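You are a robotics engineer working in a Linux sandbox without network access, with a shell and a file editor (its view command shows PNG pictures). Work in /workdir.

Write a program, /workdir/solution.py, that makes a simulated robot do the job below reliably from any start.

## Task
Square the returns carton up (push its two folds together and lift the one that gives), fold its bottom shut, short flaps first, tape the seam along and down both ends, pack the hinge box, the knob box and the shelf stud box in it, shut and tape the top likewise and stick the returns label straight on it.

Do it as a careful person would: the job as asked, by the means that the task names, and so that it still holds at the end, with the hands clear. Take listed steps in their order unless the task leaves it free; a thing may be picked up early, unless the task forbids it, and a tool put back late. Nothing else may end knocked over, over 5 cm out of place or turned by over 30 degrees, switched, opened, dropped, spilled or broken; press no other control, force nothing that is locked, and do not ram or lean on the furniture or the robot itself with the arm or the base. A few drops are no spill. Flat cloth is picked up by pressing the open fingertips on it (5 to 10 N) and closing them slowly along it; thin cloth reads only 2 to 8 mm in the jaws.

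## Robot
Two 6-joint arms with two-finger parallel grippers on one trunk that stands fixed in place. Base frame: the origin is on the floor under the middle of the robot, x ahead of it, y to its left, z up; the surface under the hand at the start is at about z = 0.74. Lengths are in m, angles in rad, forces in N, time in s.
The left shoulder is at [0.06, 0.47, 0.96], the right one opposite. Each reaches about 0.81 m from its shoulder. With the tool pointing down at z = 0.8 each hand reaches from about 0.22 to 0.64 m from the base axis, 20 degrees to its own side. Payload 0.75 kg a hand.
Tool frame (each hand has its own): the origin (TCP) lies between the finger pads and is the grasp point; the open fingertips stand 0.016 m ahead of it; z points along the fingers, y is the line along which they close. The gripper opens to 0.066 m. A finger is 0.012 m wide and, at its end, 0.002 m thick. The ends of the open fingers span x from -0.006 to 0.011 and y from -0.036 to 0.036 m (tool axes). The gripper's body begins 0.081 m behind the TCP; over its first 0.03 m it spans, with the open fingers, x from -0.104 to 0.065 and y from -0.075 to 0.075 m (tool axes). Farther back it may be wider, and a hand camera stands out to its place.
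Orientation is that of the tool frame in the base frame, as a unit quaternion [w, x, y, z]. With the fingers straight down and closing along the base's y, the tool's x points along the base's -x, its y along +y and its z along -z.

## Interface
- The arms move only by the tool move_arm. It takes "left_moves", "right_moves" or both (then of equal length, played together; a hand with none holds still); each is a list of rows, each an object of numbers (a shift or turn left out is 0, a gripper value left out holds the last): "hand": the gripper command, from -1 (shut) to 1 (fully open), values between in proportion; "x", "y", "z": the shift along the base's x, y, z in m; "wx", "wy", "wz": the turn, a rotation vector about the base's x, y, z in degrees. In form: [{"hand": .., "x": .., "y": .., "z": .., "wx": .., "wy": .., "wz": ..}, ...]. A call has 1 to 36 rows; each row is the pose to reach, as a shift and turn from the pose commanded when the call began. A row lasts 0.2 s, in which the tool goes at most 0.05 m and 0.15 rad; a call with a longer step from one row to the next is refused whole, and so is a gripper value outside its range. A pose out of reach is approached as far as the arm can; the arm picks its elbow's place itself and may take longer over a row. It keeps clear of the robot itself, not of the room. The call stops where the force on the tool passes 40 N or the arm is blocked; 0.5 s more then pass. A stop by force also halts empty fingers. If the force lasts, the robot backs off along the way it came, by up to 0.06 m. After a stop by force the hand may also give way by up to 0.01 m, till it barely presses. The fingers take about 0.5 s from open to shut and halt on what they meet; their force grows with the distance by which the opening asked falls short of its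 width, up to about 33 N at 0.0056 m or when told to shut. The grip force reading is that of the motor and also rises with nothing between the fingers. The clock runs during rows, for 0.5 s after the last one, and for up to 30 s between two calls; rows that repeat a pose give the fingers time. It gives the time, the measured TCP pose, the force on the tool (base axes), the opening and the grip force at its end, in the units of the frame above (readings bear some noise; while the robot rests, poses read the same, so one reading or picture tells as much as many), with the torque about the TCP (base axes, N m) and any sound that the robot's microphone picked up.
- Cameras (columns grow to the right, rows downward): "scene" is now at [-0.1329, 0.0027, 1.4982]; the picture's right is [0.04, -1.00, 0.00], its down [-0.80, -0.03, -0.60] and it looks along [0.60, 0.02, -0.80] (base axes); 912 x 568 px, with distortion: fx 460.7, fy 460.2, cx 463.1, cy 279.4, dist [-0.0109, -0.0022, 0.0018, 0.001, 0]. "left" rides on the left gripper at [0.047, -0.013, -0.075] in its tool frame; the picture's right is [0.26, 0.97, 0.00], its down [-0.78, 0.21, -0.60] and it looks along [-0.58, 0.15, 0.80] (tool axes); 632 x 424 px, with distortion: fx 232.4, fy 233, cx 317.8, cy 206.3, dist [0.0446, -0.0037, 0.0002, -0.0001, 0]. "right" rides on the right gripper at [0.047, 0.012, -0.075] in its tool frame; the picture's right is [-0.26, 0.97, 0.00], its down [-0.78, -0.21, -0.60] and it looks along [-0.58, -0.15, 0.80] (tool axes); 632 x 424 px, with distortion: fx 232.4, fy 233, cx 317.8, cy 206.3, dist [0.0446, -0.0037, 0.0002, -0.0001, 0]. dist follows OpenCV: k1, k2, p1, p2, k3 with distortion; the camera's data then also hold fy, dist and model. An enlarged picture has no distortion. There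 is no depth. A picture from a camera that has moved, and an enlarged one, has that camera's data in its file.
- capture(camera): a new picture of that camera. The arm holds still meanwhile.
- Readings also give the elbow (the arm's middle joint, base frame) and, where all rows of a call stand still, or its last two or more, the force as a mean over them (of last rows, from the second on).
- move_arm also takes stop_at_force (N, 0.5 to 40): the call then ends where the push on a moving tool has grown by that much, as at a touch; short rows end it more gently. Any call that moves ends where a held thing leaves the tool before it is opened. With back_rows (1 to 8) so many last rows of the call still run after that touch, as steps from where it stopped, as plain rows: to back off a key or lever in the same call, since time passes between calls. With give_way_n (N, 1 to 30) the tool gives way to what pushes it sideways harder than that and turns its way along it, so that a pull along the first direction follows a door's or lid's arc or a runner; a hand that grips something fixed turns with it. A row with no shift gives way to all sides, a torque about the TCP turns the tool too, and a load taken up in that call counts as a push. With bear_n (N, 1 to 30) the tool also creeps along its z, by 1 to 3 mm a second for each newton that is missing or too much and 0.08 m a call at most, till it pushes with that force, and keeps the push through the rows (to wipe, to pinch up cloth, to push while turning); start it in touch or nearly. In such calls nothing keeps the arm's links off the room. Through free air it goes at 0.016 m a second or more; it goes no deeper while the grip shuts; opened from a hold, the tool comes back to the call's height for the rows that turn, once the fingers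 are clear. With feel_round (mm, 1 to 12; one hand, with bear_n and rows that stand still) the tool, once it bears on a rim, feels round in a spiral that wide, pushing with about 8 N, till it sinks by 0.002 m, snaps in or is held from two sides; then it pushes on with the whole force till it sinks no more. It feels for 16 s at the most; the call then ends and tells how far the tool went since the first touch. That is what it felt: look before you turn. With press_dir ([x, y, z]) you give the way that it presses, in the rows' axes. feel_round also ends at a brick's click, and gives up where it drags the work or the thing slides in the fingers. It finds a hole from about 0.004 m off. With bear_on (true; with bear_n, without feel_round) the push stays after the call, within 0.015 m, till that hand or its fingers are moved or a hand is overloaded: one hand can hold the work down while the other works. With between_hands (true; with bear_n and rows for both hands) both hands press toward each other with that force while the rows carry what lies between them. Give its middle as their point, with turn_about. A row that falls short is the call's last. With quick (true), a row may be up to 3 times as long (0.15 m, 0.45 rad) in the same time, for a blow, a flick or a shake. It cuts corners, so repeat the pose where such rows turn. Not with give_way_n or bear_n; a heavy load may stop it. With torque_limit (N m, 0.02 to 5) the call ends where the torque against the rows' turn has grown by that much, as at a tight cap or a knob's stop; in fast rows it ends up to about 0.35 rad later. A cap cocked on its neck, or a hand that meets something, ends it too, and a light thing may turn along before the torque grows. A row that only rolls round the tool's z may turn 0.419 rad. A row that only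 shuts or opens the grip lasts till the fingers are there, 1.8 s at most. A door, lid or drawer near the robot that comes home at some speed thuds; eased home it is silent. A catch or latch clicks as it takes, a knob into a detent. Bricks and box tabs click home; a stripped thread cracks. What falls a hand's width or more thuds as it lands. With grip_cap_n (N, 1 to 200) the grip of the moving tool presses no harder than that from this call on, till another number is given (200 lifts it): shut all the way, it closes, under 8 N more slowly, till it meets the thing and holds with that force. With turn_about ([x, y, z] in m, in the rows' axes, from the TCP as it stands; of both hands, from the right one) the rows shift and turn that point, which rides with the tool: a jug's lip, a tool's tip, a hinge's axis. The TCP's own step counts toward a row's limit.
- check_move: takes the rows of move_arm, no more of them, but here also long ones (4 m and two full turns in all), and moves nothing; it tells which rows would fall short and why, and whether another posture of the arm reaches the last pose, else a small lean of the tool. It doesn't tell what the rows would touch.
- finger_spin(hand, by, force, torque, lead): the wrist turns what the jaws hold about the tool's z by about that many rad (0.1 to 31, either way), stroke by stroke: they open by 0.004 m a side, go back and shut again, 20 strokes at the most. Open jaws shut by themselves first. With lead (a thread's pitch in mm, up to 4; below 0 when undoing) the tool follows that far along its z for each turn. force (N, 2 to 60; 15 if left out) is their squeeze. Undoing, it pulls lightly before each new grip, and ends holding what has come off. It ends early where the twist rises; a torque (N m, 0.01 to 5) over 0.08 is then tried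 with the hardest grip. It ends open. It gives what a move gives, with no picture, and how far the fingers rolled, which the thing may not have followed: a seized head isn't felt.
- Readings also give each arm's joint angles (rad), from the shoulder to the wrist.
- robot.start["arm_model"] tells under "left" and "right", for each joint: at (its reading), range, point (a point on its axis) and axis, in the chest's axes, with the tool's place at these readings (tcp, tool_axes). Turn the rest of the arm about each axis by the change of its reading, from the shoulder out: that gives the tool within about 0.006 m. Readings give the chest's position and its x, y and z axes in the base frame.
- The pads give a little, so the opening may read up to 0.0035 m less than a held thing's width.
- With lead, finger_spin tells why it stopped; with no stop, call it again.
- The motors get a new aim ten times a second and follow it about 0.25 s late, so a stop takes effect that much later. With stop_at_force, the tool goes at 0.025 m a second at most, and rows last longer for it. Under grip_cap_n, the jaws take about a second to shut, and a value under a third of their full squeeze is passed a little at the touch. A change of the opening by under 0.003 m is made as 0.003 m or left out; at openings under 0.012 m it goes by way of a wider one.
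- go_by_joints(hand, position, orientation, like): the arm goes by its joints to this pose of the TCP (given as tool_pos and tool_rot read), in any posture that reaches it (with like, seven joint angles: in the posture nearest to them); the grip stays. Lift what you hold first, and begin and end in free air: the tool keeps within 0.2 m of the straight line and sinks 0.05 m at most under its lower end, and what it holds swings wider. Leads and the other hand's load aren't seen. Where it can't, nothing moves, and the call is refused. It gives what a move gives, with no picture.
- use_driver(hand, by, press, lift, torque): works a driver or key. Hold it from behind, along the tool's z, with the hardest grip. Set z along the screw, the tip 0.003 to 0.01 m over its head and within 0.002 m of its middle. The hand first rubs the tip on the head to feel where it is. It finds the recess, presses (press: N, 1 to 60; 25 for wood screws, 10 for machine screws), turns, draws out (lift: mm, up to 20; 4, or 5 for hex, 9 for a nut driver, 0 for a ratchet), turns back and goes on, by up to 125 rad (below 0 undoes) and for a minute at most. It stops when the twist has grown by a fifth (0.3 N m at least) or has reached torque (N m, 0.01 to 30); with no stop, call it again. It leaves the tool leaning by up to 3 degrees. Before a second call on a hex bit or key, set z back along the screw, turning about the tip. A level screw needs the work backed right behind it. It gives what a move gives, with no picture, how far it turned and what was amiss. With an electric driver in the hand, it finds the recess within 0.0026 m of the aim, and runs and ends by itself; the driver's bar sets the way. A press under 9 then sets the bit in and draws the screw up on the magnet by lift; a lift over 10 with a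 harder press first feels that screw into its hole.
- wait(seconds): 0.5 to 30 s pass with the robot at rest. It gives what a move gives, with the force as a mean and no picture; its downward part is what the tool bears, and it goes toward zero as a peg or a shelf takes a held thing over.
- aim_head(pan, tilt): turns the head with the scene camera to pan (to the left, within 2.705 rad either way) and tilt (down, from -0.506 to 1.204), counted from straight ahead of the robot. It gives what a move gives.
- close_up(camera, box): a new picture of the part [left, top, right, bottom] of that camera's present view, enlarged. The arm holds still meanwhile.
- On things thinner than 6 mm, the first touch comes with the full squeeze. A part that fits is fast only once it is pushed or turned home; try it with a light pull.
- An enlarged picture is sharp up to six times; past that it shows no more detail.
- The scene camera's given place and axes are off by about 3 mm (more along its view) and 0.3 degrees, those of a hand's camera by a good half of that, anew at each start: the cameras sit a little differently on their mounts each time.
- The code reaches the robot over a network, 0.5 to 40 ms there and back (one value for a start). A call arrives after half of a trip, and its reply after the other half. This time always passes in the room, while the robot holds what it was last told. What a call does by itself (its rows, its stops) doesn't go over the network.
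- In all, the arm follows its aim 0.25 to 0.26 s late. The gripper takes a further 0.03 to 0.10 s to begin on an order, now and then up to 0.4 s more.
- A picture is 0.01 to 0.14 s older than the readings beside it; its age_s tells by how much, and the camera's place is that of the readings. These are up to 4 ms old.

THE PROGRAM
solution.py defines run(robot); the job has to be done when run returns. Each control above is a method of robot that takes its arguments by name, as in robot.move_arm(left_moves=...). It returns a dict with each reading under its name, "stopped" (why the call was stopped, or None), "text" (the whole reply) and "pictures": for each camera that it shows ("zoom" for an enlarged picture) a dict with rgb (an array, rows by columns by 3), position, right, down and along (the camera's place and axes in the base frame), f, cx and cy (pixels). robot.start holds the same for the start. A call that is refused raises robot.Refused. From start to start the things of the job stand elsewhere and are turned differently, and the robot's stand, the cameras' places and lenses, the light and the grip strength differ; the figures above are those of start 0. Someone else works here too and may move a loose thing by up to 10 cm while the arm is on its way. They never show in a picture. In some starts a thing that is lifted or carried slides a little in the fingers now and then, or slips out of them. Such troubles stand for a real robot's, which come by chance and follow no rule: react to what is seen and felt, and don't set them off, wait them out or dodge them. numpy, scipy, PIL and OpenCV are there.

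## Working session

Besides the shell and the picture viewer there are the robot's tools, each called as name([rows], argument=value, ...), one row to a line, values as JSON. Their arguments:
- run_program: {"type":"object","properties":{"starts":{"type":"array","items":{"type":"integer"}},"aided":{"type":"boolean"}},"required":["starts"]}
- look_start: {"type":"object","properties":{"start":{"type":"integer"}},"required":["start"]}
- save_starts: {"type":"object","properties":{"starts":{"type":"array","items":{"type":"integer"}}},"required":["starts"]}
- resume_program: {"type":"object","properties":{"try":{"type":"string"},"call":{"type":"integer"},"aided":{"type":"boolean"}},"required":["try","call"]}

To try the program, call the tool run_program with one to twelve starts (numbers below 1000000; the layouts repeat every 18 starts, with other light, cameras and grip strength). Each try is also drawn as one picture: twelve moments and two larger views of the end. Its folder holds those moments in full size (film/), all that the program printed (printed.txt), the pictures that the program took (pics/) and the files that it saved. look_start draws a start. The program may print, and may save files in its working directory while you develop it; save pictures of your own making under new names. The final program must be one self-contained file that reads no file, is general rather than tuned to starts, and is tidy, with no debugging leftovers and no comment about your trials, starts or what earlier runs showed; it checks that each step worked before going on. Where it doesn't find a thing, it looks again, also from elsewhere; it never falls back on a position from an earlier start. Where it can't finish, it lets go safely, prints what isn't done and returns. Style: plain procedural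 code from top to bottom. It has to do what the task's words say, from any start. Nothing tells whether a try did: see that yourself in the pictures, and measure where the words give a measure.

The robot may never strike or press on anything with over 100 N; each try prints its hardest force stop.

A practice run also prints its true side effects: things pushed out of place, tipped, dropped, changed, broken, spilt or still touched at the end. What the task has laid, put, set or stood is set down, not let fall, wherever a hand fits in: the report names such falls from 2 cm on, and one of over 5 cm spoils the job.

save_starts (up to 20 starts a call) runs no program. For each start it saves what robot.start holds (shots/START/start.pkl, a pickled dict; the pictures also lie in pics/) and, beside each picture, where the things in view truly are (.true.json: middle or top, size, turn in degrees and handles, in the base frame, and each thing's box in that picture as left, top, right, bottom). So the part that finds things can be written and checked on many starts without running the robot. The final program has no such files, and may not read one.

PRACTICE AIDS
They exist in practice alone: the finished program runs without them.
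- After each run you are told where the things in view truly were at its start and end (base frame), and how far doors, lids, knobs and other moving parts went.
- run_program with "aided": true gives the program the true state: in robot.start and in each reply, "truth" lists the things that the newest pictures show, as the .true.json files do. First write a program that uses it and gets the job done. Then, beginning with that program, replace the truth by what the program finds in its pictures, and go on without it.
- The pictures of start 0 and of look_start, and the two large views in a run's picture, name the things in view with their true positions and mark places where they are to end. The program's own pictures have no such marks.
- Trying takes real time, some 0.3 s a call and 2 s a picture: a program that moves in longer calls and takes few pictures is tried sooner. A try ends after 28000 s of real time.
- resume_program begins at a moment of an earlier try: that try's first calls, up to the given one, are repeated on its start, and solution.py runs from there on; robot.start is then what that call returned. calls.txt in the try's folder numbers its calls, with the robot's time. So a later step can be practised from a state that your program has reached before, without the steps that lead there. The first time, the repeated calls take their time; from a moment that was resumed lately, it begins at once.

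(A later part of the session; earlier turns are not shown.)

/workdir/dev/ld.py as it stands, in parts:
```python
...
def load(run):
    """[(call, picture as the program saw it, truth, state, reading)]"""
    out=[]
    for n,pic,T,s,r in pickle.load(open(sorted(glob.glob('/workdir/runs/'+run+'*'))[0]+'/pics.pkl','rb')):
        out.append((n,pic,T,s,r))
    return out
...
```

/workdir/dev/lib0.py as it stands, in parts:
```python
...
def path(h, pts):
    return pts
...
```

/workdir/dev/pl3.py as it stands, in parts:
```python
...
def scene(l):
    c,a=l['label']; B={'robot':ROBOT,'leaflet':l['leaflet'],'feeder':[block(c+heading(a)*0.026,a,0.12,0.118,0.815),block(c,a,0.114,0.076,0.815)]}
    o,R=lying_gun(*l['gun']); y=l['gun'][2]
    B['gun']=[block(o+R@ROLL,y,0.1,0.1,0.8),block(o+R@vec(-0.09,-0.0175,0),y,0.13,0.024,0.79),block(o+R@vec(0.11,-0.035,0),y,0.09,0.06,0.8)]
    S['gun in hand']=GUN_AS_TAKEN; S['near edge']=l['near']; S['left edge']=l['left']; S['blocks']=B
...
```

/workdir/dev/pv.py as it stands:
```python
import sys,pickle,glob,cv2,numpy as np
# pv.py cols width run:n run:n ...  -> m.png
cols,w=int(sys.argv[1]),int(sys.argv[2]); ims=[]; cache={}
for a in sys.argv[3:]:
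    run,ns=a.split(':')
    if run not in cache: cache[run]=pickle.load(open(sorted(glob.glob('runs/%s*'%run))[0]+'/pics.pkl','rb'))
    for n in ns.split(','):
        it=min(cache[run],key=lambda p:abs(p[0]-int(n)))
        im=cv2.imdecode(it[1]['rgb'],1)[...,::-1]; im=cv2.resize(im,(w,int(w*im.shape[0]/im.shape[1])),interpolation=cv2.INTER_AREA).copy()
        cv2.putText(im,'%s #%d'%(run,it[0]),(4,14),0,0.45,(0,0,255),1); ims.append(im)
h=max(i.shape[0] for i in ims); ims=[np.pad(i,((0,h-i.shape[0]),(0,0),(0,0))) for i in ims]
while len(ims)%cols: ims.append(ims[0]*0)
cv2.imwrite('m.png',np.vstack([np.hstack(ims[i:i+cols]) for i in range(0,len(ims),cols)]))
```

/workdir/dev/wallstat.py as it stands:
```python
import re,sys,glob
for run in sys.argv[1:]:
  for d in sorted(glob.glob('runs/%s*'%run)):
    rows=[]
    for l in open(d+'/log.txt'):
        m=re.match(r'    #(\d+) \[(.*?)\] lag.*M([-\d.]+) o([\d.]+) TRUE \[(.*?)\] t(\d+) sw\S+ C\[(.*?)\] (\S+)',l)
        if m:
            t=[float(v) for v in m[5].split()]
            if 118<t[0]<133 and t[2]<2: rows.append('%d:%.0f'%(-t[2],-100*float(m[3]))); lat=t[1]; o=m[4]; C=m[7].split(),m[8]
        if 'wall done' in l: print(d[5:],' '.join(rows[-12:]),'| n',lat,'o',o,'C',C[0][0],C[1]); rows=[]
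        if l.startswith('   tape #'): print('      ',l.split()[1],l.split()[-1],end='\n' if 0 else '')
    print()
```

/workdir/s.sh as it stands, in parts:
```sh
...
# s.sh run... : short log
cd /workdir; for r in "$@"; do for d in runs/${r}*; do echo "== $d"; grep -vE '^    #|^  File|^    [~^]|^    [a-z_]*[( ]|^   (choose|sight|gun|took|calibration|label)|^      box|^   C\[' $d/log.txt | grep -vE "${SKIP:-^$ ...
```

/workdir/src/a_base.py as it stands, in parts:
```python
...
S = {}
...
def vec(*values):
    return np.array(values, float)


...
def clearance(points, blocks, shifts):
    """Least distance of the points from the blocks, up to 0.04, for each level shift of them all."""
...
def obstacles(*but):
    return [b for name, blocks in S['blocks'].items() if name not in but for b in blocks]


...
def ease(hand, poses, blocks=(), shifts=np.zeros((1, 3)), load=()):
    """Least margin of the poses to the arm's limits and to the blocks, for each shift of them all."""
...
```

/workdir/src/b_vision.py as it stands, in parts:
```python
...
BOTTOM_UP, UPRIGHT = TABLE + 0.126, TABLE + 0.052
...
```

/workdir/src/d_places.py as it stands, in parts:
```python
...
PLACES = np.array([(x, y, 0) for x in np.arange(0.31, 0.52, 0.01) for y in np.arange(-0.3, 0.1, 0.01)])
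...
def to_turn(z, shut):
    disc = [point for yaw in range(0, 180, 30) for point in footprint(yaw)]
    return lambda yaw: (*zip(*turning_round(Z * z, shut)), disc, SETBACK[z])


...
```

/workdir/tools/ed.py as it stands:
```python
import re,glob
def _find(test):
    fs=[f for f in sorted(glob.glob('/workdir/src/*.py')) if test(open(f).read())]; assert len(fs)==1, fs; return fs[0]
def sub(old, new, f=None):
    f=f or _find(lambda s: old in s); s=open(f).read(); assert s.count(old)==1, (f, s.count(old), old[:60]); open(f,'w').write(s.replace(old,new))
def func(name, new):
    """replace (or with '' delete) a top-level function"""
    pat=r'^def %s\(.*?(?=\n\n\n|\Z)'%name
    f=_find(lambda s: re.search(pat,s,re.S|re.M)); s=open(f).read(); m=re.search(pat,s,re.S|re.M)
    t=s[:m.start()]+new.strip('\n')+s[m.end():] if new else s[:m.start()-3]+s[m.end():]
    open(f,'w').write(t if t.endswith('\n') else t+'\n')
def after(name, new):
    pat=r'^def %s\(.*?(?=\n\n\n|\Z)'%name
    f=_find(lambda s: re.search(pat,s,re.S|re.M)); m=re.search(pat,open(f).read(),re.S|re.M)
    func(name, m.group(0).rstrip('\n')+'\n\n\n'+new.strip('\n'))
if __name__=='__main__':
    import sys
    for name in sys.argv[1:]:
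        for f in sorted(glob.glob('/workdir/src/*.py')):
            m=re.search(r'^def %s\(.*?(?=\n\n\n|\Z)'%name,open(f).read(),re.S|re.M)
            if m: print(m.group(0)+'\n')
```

View /workdir/m.png

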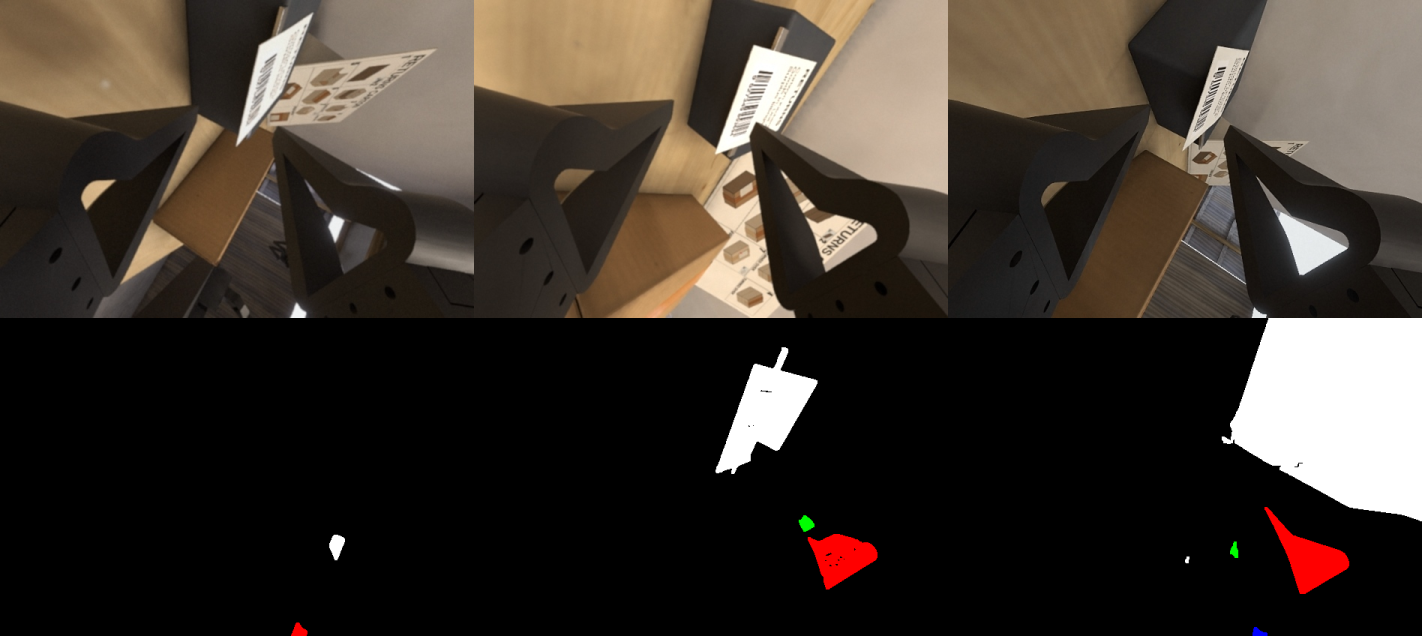

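```bash
cd /workdir && for s in 12 9; do grep -E 'MARK|MOVED|Try|STOP|SHORT|approach|SOUND' runs/135_start$s/log.txt | sed 's/  */ /g; s/\[ /[/g; s/ real=[0-9]*//; s/ t\[[^]]*\]//; s/ th[0-9].*//; s/array//g' | cut -c1-170 | awk '/^MARK/{printf "%s:%s ", $2,$3; next}{print "\n" $0}' | grep -v '^$'; echo; done
```

```text
56:get_bearings 
 MOVED #71 knob box [-34. 5. 0.] 1 hand 0.04
74:shift_box 105:shift_box 134:shift_box 163:shift_box 195:shift_box 
 STOP #213 stopped in row 3 (left hand): the held thing left the tool; the commanded pose is now the measured one
Trying again, because the hinge box has slipped
245:shift_box 262:drag_flat 280:drag_flat 
 STOP #312 stopped in row 1 (right hand): the force on the tool passed its limit at 40 N (the readings are from after the stop); the commanded pose is now the measured on
317:push_folds 328:stand_up 
 SHORT #336 left hand out of reach, approached as far as the arm can: row 17 (row 17: the arm is stretched; short by 0.002 m and 0.087 rad)
Trying again, because the walls do not give
 approach #349: truly None -> (([0.394, -0.079, 0.866]), np.float64(-65.0)) seen (([0.394, -0.095, 0.866]), np.float64(-74.29363496343743)) m0.88
Trying again, because the carton has been moved
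371:make_square 379:lay_short_flaps 380:arrange 388:sink_short_flaps 404:arrange 459:fold_long 475:take_gun 586:put_gun_back 647:arrange 674:take_gun 762:put_gun_back 824:arrange 827:tape_seam 841:arrange 853:turn_over 861:spread_flaps 
 STOP #878 stopped in row 1 (left hand): the held thing left the tool; the commanded pose is now the measured one
Trying again, because an arm was stopped on its way
916:pack_box 946:pack_box 
 STOP #960 stopped in row 3 (left hand): the held thing left the tool; the commanded pose is now the measured one
Trying again, because the knob box has slipped
998:pack_box 
 MOVED #1005 hinge box [-13. -1. 0.] -3 hand 0.17
 MOVED #1005 knob box [-13. 0. 0.] -2 hand 0.15
 MOVED #1005 shelf stud box [-13. 2. 0.] -3 hand 0.16
1023:fold_short 1079:fold_long 1092:take_gun 1198:put_gun_back 1251:arrange 1276:take_gun 1363:put_gun_back 1428:arrange 1431:tape_seam 1432:arrange 
Trying again, because the label is not before the hand
Trying again, because the label is not before the hand

57:get_bearings 85:shift_box 110:shift_box 144:shift_box 177:shift_box 192:drag_flat 222:push_folds 234:stand_up 264:make_square 272:lay_short_flaps 273:arrange 281:sink_short_flaps 296:arrange 351:fold_long 366:take_gun 449:put_gun_back 511:arrange 535:take_gun 614:put_gun_back 678:arrange 681:tape_seam 710:arrange 721:turn_over 729:spread_flaps 761:pack_box 790:pack_box 831:pack_box 856:fold_short 
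Trying again, because a long flap has sprung up
965:fold_long 982:take_gun 1069:put_gun_back 
 approach #1127: truly (([0.364, -0.127, 0.792]), np.float64(2.0)) -> (([0.349, -0.122, 0.792]), np.float64(-1.0)) seen (([0.349, -0.121, 0.792]), np.float64(179.07901859
Trying again, because the carton has been moved
1145:arrange 1172:take_gun 1254:put_gun_back 1318:arrange 
 approach #1369: truly (([0.362, -0.128, 0.792]), np.float64(-1.0)) -> (([0.34 , -0.121, 0.792]), np.float64(-7.0)) seen (([0.338, -0.121, 0.792]), np.float64(173.2945655
Trying again, because the carton has been moved
 SHORT #1376 right hand out of reach, approached as far as the arm can: row 16 (row 16: the arm would meet the robot's body; short by 0.014 m and 0.035 rad)
 SHORT #1379 right hand out of reach, approached as far as the arm can: row 1 (row 1: the arm would meet the robot's body; short by 0.02 m and 0.035 rad)
 SHORT #1381 right hand out of reach, approached as far as the arm can: row 1 (row 1: the arm would meet the robot's body; short by 0.02 m and 0.035 rad)
 approach #1382: truly None -> (([0.34 , -0.121, 0.792]), np.float64(-7.0)) seen (([0.338, -0.121, 0.792]), np.float64(173.29456558983088)) m0.98
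Trying again, because an arm falls short
 SHORT #1389 right hand out of reach, approached as far as the arm can: row 16 (row 16: the arm would meet the robot's body; short by 0.028 m and 0.07 rad)
 SHORT #1391 right hand out of reach, approached as far as the arm can: row 9 (row 9: the arm would meet the robot's body; short by 0.024 m and 0.07 rad)
 SHORT #1394 right hand out of reach, approached as far as the arm can: row 1 (row 1: the arm would meet the robot's body; short by 0.004 m and 0.017 rad)
 approach #1396: truly None -> (([0.344, -0.119, 0.792]), np.float64(-7.0)) seen (([0.338, -0.121, 0.792]), np.float64(173.29456558983088)) m0.98
```

```bash
cd /workdir && python3 - <<'P'
import sys; sys.path.insert(0,'dev')
from ld import *
for s in (12,9,0):
    L=load('135_start%d'%s); last=None
    for n,p,T,st,r in L:
        t=T.get('returns label')
        if t and (last is None or np.linalg.norm(vec(*t['centre'])-last['centre'])>0.002 or abs(t['yaw']-last['yaw'])>1.5): print(s,n,t['centre'],t['yaw'],'prev',last and ln); last=t
        if t: ln=n
P
grep -A40 'MARK 1254' runs/135_start9/log.txt | grep -vE '^    #|^   (choose|sight|gun)' | sed 's/  */ /g; s/\[ /[/g; s/ real=[0-9]*//; s/ t\[[^]]*\]//; s/ th[0-9].*//; s/array//g' | cut -c1-100 | head -32; grep 'tape #' runs/135_start9/log.txt | tr -s ' ' | tr '\n' ';'; cat src/d_places.py; sed -n '/^def raised/,/^def rest_pose/p' src/a_base.py
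```

```text
12 3 [0.578, 0.049, 0.815] -80.0 prev None
12 619 [0.572, 0.066, 0.815] -113.0 prev 612
12 1210 [0.576, 0.067, 0.815] -116.0 prev 1206
9 3 [0.365, 0.119, 0.815] -54.0 prev None
9 264 [0.361, 0.121, 0.815] -56.0 prev 253
0 3 [0.523, 0.204, 0.815] -117.0 prev None
0 1042 [0.522, 0.207, 0.815] -118.0 prev 1032
MARK 1254 put_gun_back t=1510 O[0.346 -0.04 0.792] y7.0
 carton #1260 [0.345 -0.039] 6.8 [] m0.95 
 tape #1261 ########## near wall True
 carton #1262 [0.345 -0.039] 6.5 [] m0.96 
 stroke -> [0.36 -0.13] 93
 carton #1276 [0.358 -0.131] 75.7 [] m0.95 err [0. 1.] 0.7
 stroke -> [0.36 -0.13] 93
 carton #1290 [0.362 -0.129] 87.5 [] m0.98 err [-0. -1.] -0.5
 stroke -> [0.36 -0.13] 183
 carton #1304 [0.362 -0.126] 177.0 [] m0.97 err [1. 0.] -0.0
 stroke -> [0.34 -0.05] 190
 carton #1318 [0.344 -0.049] 189.5 [] m0.96 err [1. 1.] -0.5
MARK 1318 arrange t=1580 O[0.343 -0.05 0.792] y-170.0
 carton #1320 [0.344 -0.049] 9.4 [] m0.95 
 tape #1321 ########## near wall False
 carton #1322 [0.344 -0.049] 9.5 [] m0.95 
 stroke -> [0.36 -0.13] 93
 carton #1335 [0.359 -0.131] 78.3 [] m0.96 err [-0. 1.] 0.3
 stroke -> [0.36 -0.13] 93
 carton #1350 [0.362 -0.128] 86.6 [] m0.98 err [-0. 1.] -0.4
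 stroke -> [0.36 -0.13] 183
 carton #1365 [0.364 -0.127] 179.3 [] m0.94 err [2. 1.] 0.3
 approach #1369: truly (([0.362, -0.128, 0.792]), np.float64(-1.0)) -> (([0.34 , -0.121, 0.792]), np
Trying again, because the carton has been moved
 SHORT #1376 right hand out of reach, approached as far as the arm can: row 16 (row 16: the arm woul
 SHORT #1379 right hand out of reach, approached as far as the arm can: row 1 (row 1: the arm would 
the robot refused go_by_joints: it found no way there; nothing moved
 SHORT #1381 right hand out of reach, approached as far as the arm can: row 1 (row 1: the arm would 
the robot refused go_by_joints: it found no way there; nothing moved
 approach #1382: truly None -> (([0.34 , -0.121, 0.792]), np.float64(-7.0)) seen (([0.338, -0.121, 0
Trying again, because an arm falls short
 SHORT #1389 right hand out of reach, approached as far as the arm can: row 16 (row 16: the arm woul
 tape #353 .#........ near wall False; tape #397 .#...##### near wall False; tape #456 .....##### near wall False; tape #513 #####..... near wall True; tape #563 #.######## near wall True; tape #621 ########## near wall True; tape #681 ########## near wall True; tape #721 .......... near wall False; tape #967 .#.#...... near wall False; tape #1016 .#.#.##### near wall False; tape #1076 .....##### near wall False; tape #1147 #####..... near wall True; tape #1202 ########## near wall True; tape #1261 ########## near wall True; tape #1321 ########## near wall False;

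# ---------------------------------------------------------- places to work
# For a carton over the origin with its seam at some heading, each to_... function gives what a step needs:
# the poses of the left hand, those of the right hand, points that the carton and the tape gun take up,
# and how far behind the table's near edge the carton's middle has to lie.

PLACES = np.array([(x, y, 0) for x in np.arange(0.31, 0.52, 0.01) for y in np.arange(-0.3, 0.1, 0.01)])
SEAM_YAWS = (-20, -30, -10, 0, 10)
SETBACK = {BOTTOM_UP: 0.115, UPRIGHT: 0.085}
LYING, BOTTOM, TOP = Z * TABLE, Z * BOTTOM_UP, Z * UPRIGHT


def footprint(yaw, half_long=HALF_LONG, half_wide=HALF_WIDE):
    return [heading(yaw) * a * half_long + heading(yaw + 90) * b * half_wide + Z * 0.75
            for a in np.linspace(-1, 1, 7) for b in np.linspace(-1, 1, 5)]


def to_square(yaw):
    left, right = zip(at_folds(LYING, yaw, 0.022), at_folds(LYING, yaw, 0, 40), at_folds(LYING, yaw, 0, 88))
    pinch = on_flap(upper_hinge(LYING, yaw, 48), yaw, 45, 0.6)
    return left, right + (pinch, shifted(pinch, -0.03 * pinch[1][:, 2])), footprint(yaw, 0.185, 0.125), 0.06


def to_stand(yaw):
    left, right = short_flap_pinch(BOTTOM, yaw, 48, 15, 0.6)
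    return [left], [right] + standing_up(BOTTOM, 48), footprint(yaw, 0.165, 0.07), 0.09


def to_fold_short(yaw):
    pairs = [short_flap_pinch(BOTTOM, yaw, skew, 10, -1) for skew in (90, 143)]
    return (*zip(*pairs, *first_folds(BOTTOM, yaw), *deep_folds(BOTTOM, yaw)), footprint(yaw), 0.1)


def to_turn(z, shut):
    disc = [point for yaw in range(0, 180, 30) for point in footprint(yaw)]
    return lambda yaw: (*zip(*turning_round(Z * z, shut)), disc, SETBACK[z])


def to_tape(z):
    def needs(yaw):
        poses = [taping(Z * z, yaw, *spot) for spot in ((-0.015, 0.012), (0.11, 0.06), (0.155, 0.05, WALL_TILT), (0.155, -0.045, WALL_TILT))]
        gun = hand_points(poses, gun_load())[:, len(GRIPPER) + len(FINGERS):].reshape(-1, 3)
        return [holding_seam(Z * z, yaw, 0), backing(Z * z, yaw, 0.015)], poses, footprint(yaw) + list(gun), SETBACK[z]
    return needs


def to_shut(z):
    def needs(yaw):
        left, right = zip(*long_folds(Z * z, yaw)[::2], *[closing(Z * z, yaw, angle, hand) for angle in (60, 90) for hand in HANDS])
        hold, tape, solid, setback = to_tape(z)(yaw)
        return [*left, *hold, holding_seam(Z * z, yaw, 0.075)], [*right, *tape], solid, setback
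    return needs


def to_lift(yaw):
    return (*zip(*flipping(BOTTOM, TOP, yaw)[:2]), footprint(yaw), 0.11)


def to_pack(yaw):
    left, right = zip(*flipping(BOTTOM, TOP, yaw)[1:], *spreading(TOP, yaw), *short_folds(TOP, yaw)[::2])
    boxes = [in_carton(TOP, yaw, along, above) for _, along, above in PACKING] + entering(TOP, yaw)[1:]
    legs = [heading(yaw) * 0.17 * cos(a) + heading(yaw + 90) * side * HALF_WIDE + Z * (0.937 + 0.17 * sin(a))
            for a in (-40, -20, 0, 20) for side in (-1, 1)]
    shut_left, shut_right, solid, setback = to_shut(UPRIGHT)(yaw)
    return list(left) + boxes + shut_left, list(right) + shut_right, solid + legs, setback


def to_label(yaw):
    spot, u = label_spot(TOP, yaw), heading(yaw)
    return ([holding_label(spot - u * back + Z * above, yaw, 20, -1) for back, above in ((0.055, 0.08), (0.085, 0.01))],
            [dabbing(spot + u * along, yaw) for along in (-0.04, 0.05)], footprint(yaw), 0.085)


def margin(needs, yaw, blocks, places):
    left, right, solid, setback = needs(yaw)
    return np.min([clearance(np.array(solid), blocks, places), places[:, 0] - S['near edge'] - setback]
                  + [ease(hand, poses, blocks, places) for hand, poses in zip(HANDS, (left, right)) if poses], axis=0)


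def choose(needs, yaws, here, blocks):
    """The place near here and the heading that suit a step best, and the margin that they leave."""
    best = None
    for rank, yaw in enumerate(yaws):
        margins = margin(needs, yaw, blocks, PLACES)
        scores = np.minimum(margins, 0.025) - 0.05 * np.linalg.norm(PLACES - here * FLAT, axis=1) - 0.001 * rank
        if best is None or scores.max() > best[0]:
            best = scores.max(), PLACES[scores.argmax()], yaw, margins[scores.argmax()]
    return best[1:]


def suits(needs, O, yaw, best):
    """Whether the step can as well be done where the carton is."""
    return margin(needs, yaw, obstacles('carton'), (O * FLAT)[None])[0] > min(0.012, best - 0.006)


def plan_work():
    """Notes the room that the work on the carton will take, so that the boxes can be kept out of it."""
    blocks = obstacles('carton', *BOXES)
    here, yaw = S['carton']
    cloud = []
    for needs, yaws in ((to_square, (-90, -80, -100)), (to_stand, [-90]), (to_fold_short, [-90]),
                        (to_turn(BOTTOM_UP, False), [0]), (to_shut(BOTTOM_UP), SEAM_YAWS),
                        (to_turn(BOTTOM_UP, True), [0]), (to_pack, SEAM_YAWS)):
        here, yaw, _ = choose(needs, yaws, here, blocks)
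        left, right, solid, _ = needs(yaw)
        cloud += [here + solid, here + hand_points(list(left) + list(right)).reshape(-1, 3)]
    S['work room'] = np.vstack(cloud)
    S['packing place'] = here, yaw
def raised(hand, pose, by):
    """The pose lifted, and drawn in toward the shoulder as far as the reach demands."""
    wrist = pose[0] + Z * by - TOOL * pose[1][:, 2] - shoulder(hand)
    excess = np.hypot(*wrist[:2]) - np.sqrt(max((REACH - 0.005) ** 2 - wrist[2] ** 2, 0.04))
    return shifted(pose, Z * by - unit(wrist * FLAT) * max(excess, 0)) if by else pose


def route(hand, goal):
    """A way to the goal over all obstacles: back and up as far as needed, across and down."""
    start, load, bent_back = untrimmed(hand), S['load'][hand], S['reading'][hand + '_joint angles'][5] < 0
    blocks = obstacles() + [block(X, 0, 4, 4, TABLE)]
    room = lambda clouds: distance(clouds, blocks).min(1)
    thirds = lambda rows: np.concatenate([rows[:-1] + np.diff(rows, axis=0) * k / 3 for k in (1, 2, 3)])
    lifts = ((0, 0), (0.05, 0), (0.04, 0.04), (0.1, 0), (0.1, 0.04), (0.17, 0), (0.16, 0.04), (0.25, 0))
    best = None
    for ends in sorted(((a, b) for a in lifts for b in lifts), key=np.sum):
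        over = [raised(hand, shifted(pose, -back * pose[1][:, 2]), up) for pose, (up, back) in zip((start, goal), ends)]
        stations = [posture(hand, start, bent_back), posture(hand, over[0], bent_back),
                    posture(hand, over[1]), posture(hand, goal)]
        way = [start] + [pose for a, b in zip(stations, stations[1:]) if (a != b).any() for pose in swing(hand, a, b)] + [goal]
        places = thirds(np.array([pose[0] for pose in way]))
        wanted = [room(hand_points([pose], load)) - 0.004 + 0.25 * np.linalg.norm((places - pose[0]) * FLAT, axis=1)
                  for pose in (start, goal)]
        lack = np.maximum(np.minimum(np.minimum(*wanted), 0.035) - room(thirds(hand_points(way, load))), 0)
        fault = np.linalg.norm(lack) - 3 * min(ease(hand, over)[0] + 0.02, 0)
        if best is None or fault < best[0] - 0.002:
            best = fault, way
        if fault < 0.002:
            break
    return [gripping(pose, goal[2]) for pose in best[1][1:]]


def travel(left=None, right=None, exact=True):
    """Brings the hands to poses in free air; where an arm falls short of a row, it goes on from there."""
    goals = {hand: goal for hand, goal in zip(HANDS, (left, right)) if goal}
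    for _ in range(3):
        for hand in goals:
            S['trim'][hand] = Z * (GUN_SAG if S['busy'][hand] == 'tape gun' else 0), np.eye(3)
        if drive({hand: route(hand, offset(hand, goal, -1)) for hand, goal in goals.items()}, 0.24, 42):
            return settle(goals if exact else [])
        require(not S['stopped'], 'an arm was stopped on its way')
    require(all(np.linalg.norm(measured(hand)[0] - goal[0]) < 0.025 for hand, goal in goals.items()), 'an arm falls short')


def rest_pose(hand):
```

```bash
cd /workdir && grep -A16 'MARK 586' runs/135_start12/log.txt | grep -vE '^    #|^   (sight|gun)' | sed 's/  */ /g; s/\[ /[/g; s/ real=[0-9]*//; s/ t\[[^]]*\]//; s/ th[0-9].*//; s/array//g' | cut -c1-100; python3 - <<'P'
import sys; sys.path.insert(0,'dev')
from ld import *
print([it[0] for it in load('135_start12') if 590<it[0]<650]); print([it[0] for it in load('135_start9') if 1315<it[0]<1385])
P
python3 dev/pv.py 3 500 135_start12:607,612,619 135_start9:1321,1365,1369; python3 dev/wallstat.py 135_start9
```

```text
MARK 586 put_gun_back t=712 O[0.423 -0.071 0.866] y-11.0
 carton #592 [0.422 -0.073] -11.2 [] m0.97 
 tape #593 .....##### near wall False
 carton #594 [0.422 -0.073] -11.1 [] m0.97 
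 choose to_turn [0.41 -0.07] 0 -0
 choose to_tape [0.43 -0.08] -20 27
 stroke -> [0.41 -0.07] 3
 carton #608 [0.415 -0.071] -3.3 [] m0.98 err [-1. -2.] -0.3
 stroke -> [0.41 -0.07] 93
 carton #619 [0.418 -0.073] 74.7 [] m0.97 err [-1. -3.] -0.3
 stroke -> [0.41 -0.07] 93
 carton #634 [0.413 -0.07 ] 91.5 [] m0.98 err [-1. -2.] 1.5
 stroke -> [0.43 -0.08] 160
 carton #647 [0.433 -0.08 ] 159.2 [] m0.98 err [-0. -2.] 0.2
MARK 647 arrange t=775 O[0.433 -0.079 0.866] y159.0
 carton #648 [0.433 -0.08 ] -21.0 [] m0.98 err [-0. -2.] -0.0
 tape #649 #####..... near wall True
[592, 593, 594, 598, 608, 612, 619, 623, 634, 638, 647, 648, 649]
[1318, 1320, 1321, 1322, 1326, 1335, 1338, 1350, 1354, 1365, 1369]
       #353 False       #397 False135_start9 13:72 12:64 11:67 12:76 15:85 19:83 24:88 29:80 33:69 38:60 43:57 48:71 | n 2.0 o 20.8 C -3. 0
       #456 False       #513 True       #563 True135_start9 10:76 11:63 13:70 14:75 17:75 22:79 26:87 32:90 36:79 41:76 47:84 50:69 | n -2.0 o 19.5 C -7. 1
       #621 True       #681 True       #721 False       #967 False       #1016 False135_start9 13:74 15:78 15:63 18:78 19:77 24:81 28:81 35:82 38:85 46:82 49:76 54:73 | n 3.0 o 20.0 C -4. 0
       #1076 False       #1147 True       #1202 True135_start9 14:81 14:75 14:67 15:80 18:85 23:76 27:70 32:76 37:71 41:82 45:80 53:85 | n 11.0 o 20.3 C -3. 0
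       #1261 True       #1321 False
```

View /workdir/m.png

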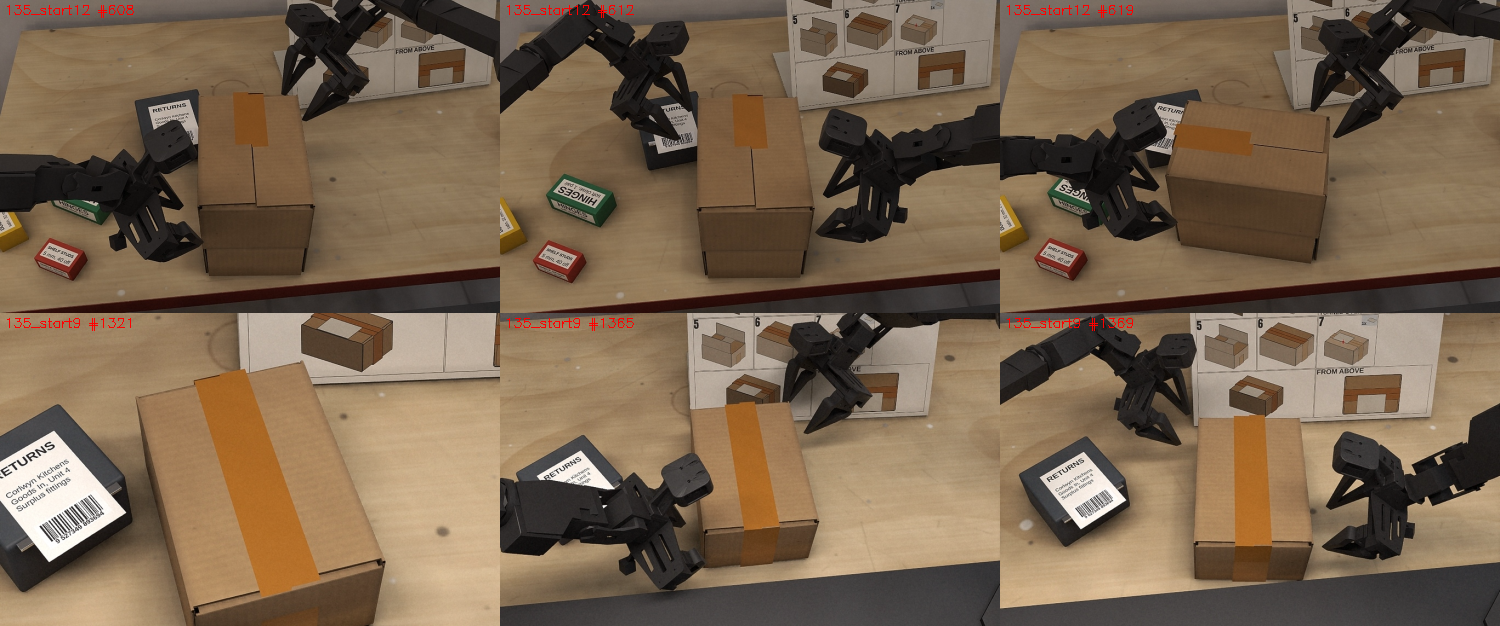

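```bash
cd /workdir && cat dev/pl3.py; python3 tools/ed.py find_tape look_close; grep -n '^[A-Z_, ]* = ' src/b_vision.py | cut -c1-170
```

```text
import pickle,time,sys
exec(''.join(open('/workdir/src/'+f).read() for f in ('a_base.py','b_vision.py','c_poses.py','d_places.py'))+open('dev/why.py').read())
np.set_printoptions(precision=3,suppress=True,linewidth=190)
ROBOT=[block((-0.1, 0), 0, 0.57, 1.4, 0.83)] + [block(shoulder(hand), 0, 0.14, 0.14, 1.0) for hand in HANDS]
L=pickle.load(open('dev/layouts.pkl','rb'))
def scene(l):
    c,a=l['label']; B={'robot':ROBOT,'leaflet':l['leaflet'],'feeder':[block(c+heading(a)*0.026,a,0.12,0.118,0.815),block(c,a,0.114,0.076,0.815)]}
    o,R=lying_gun(*l['gun']); y=l['gun'][2]
    B['gun']=[block(o+R@ROLL,y,0.1,0.1,0.8),block(o+R@vec(-0.09,-0.0175,0),y,0.13,0.024,0.79),block(o+R@vec(0.11,-0.035,0),y,0.09,0.06,0.8)]
    S['gun in hand']=GUN_AS_TAKEN; S['near edge']=l['near']; S['left edge']=l['left']; S['blocks']=B
if __name__=='__main__':
  for k in map(int,sys.argv[1:]) if sys.argv[1:] else range(18):
    l=L[k]; scene(l); here=vec(*l['flat'][:2],0); s='%2d'%k; t0=time.time()
    for n,needs,yaws in (('sq',to_square,(-90,-80,-100)),('st',to_stand,[-90]),('sh',to_fold_short,[-90]),('tO',to_turn(BOTTOM_UP,False),[0]),('B',to_shut(BOTTOM_UP),SEAM_YAWS),('tB',to_turn(BOTTOM_UP,True),[0]),('P',to_pack,SEAM_YAWS),('tU',to_turn(UPRIGHT,True),[0]),('T',to_tape(UPRIGHT),SEAM_YAWS),('L',to_label,SEAM_YAWS)):
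        here,yaw,m=choose(needs,yaws,here,obstacles()); s+=' %s %2.0f,%3.0f,%d:%2.0f'%(n,here[0]*100,here[1]*100,yaw,m*1000)
    print(s,'%.1fs'%(time.time()-t0))
def find_tape(picture, O, yaw):
    """The places along the seam that are seen to be bare, and whether tape runs down the near wall."""
    u, n = heading(yaw), heading(yaw + 90)

    def bare(point, run):
        points = np.array([[point + run * a + n * b for a in (-0.004, 0, 0.004)] for b in np.linspace(-0.018, 0.018, 10)])
        tape, card = (sample(picture, mask, points).sum() for mask in (picture['orange'], picture['card'] & ~picture['orange']))
        return card > max(tape, 4)

    gaps = [along for along in np.linspace(-0.099, 0.099, 10) if bare(lid(O) + u * along, u)]
    return gaps, not any(bare(lid(O) - u * HALF_LONG - Z * down, Z) for down in (0.016, 0.037))

def look_close(point, size):
    """An enlarged view from the head of a region that is about size high."""
    view = S['scene view']
    height, width = view['rgb'].shape[:2]
    half = min(view['f'] * size / 2 / ((point - view['position']) @ view['along']), height / 2 - 1)
    half = vec(half * width / height, half)
    centre = np.clip(project(view, point), half, vec(width, height) - half)
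    reply = call('close_up', camera='scene', box=np.r_[centre - half, centre + half].astype(int).tolist())
    picture = true_view(reply['pictures']['zoom'], 'scene')
    picture.update(rgb=cv2.resize(picture['rgb'], None, fx=0.5, fy=0.5, interpolation=cv2.INTER_AREA),
                   f=picture['f'] / 2, cx=picture['cx'] / 2 - 0.25, cy=picture['cy'] / 2 - 0.25)
    return sort_colours(picture, S['scene wood'])

5:BOXES = {'hinge box': ('green', 0.1, 0.052, 0.038), 'knob box': ('yellow', 0.08, 0.045, 0.038),
8:PACKING = (('shelf stud box', -0.052, 0.004), ('hinge box', 0.014, 0), ('knob box', 0.003, 0.036))
9:NEAT_GRASPS = ((0, 16, 0), (180, 16, 0))
10:LABEL_LONG, LABEL_WIDE, LABEL_HEIGHT = 0.114, 0.076, TABLE + 0.075
13:HALF_LONG, HALF_WIDE, FLAP = 0.1135, 0.0785, 0.075
14:BOTTOM_UP, UPRIGHT = TABLE + 0.126, TABLE + 0.052
17:ROLLER, ROLL, GUN_GRIP = vec(0.1415, -0.0505, 0), vec(0.036, 0.0085, 0), vec(-0.046, -0.0175, 0)
18:GUN_END, GUN_HALF, GUN_SAG = vec(-0.13, -0.0175, 0), 0.029, 0.015
19:GUN_AS_TAKEN = vec(-0.046, 0.0175, -0.011), np.diag([-1.0, 1, -1])
20:ROLLING_TWIST, WALL_TWIST, WALL_TILT = 0.44, 0.92, 76
21:NOSE = ROLLER + vec(0, -0.01, -GUN_HALF)
```

```bash
cd /workdir && cat > /tmp/t.py <<'P'
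import sys; sys.path.insert(0,'dev')
from pl3 import *
for k in (7,9,12,10,8):
  l=L[k]; scene(l)
  for z,shut in ((BOTTOM_UP,False),(BOTTOM_UP,True),(UPRIGHT,True)):
    left,right,solid,setback=to_turn(z,shut)(0); B=obstacles()
    comps=np.array([clearance(np.array(solid),B,PLACES),PLACES[:,0]-S['near edge']-setback,ease('left',left,[],PLACES),ease('left',left,B,PLACES),ease('right',right,[],PLACES),ease('right',right,B,PLACES)])
    s='%d %.3f %d'%(k,z,shut)
    for ex in (0,0.012):
        c=comps.copy(); c[0]-=ex; i=c.min(0).argmax(); s+=' | %s %s'%(PLACES[i][:2],np.round(comps[:,i]*1000).astype(int))
    print(s)
P
python3 /tmp/t.py
```

```text
7 0.866 0 | [ 0.45 -0.02] [40  5  6  6 21 21] | [ 0.45 -0.02] [40  5  6  6 21 21]
7 0.866 1 | [0.45 0.  ] [40  5  1  1  1  1] | [0.45 0.  ] [40  5  1  1  1  1]
7 0.792 1 | [0.44 0.  ] [40 25 18 18 18 18] | [0.44 0.  ] [40 25 18 18 18 18]
9 0.866 0 | [ 0.36 -0.08] [-3 20  7  7 -6 -6] | [ 0.36 -0.09] [  4  20   7   7 -13 -13]
9 0.866 1 | [ 0.36 -0.1 ] [14 20 23 23 30 12] | [ 0.36 -0.11] [24 20 16 16 33 12]
9 0.792 1 | [ 0.36 -0.13] [27 50  2  2  5  2] | [ 0.36 -0.13] [27 50  2  2  5  2]
12 0.866 0 | [ 0.41 -0.09] [14 10 11 11 28 28] | [ 0.41 -0.1 ] [24 10  5  5 23 23]
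12 0.866 1 | [ 0.41 -0.06] [ 2 10  6  6 35 35] | [ 0.4  -0.08] [15  0  3  3 36 36]
12 0.792 1 | [ 0.4  -0.09] [20 30  4  4 27 27] | [ 0.4  -0.09] [20 30  4  4 27 27]
10 0.866 0 | [ 0.4  -0.08] [21 60 24 24 25 25] | [ 0.4  -0.09] [31 60 19 19 19 19]
10 0.866 1 | [ 0.37 -0.08] [22 30 24 24 28 28] | [ 0.37 -0.09] [32 30 21 21 30 30]
10 0.792 1 | [ 0.4  -0.09] [31 90  4  4 27 27] | [ 0.4  -0.09] [31 90  4  4 27 27]
8 0.866 0 | [ 0.4  -0.05] [39 50 33 33 36 36] | [ 0.4  -0.07] [40 50 29 29 31 31]
8 0.866 1 | [ 0.4  -0.03] [27 50 26 26 28 28] | [ 0.39 -0.05] [40 40 24 24 28 28]
8 0.792 1 | [ 0.42 -0.04] [ 19 100   9   9  20  20] | [ 0.42 -0.05] [ 24 100   8   8  22  22]
```

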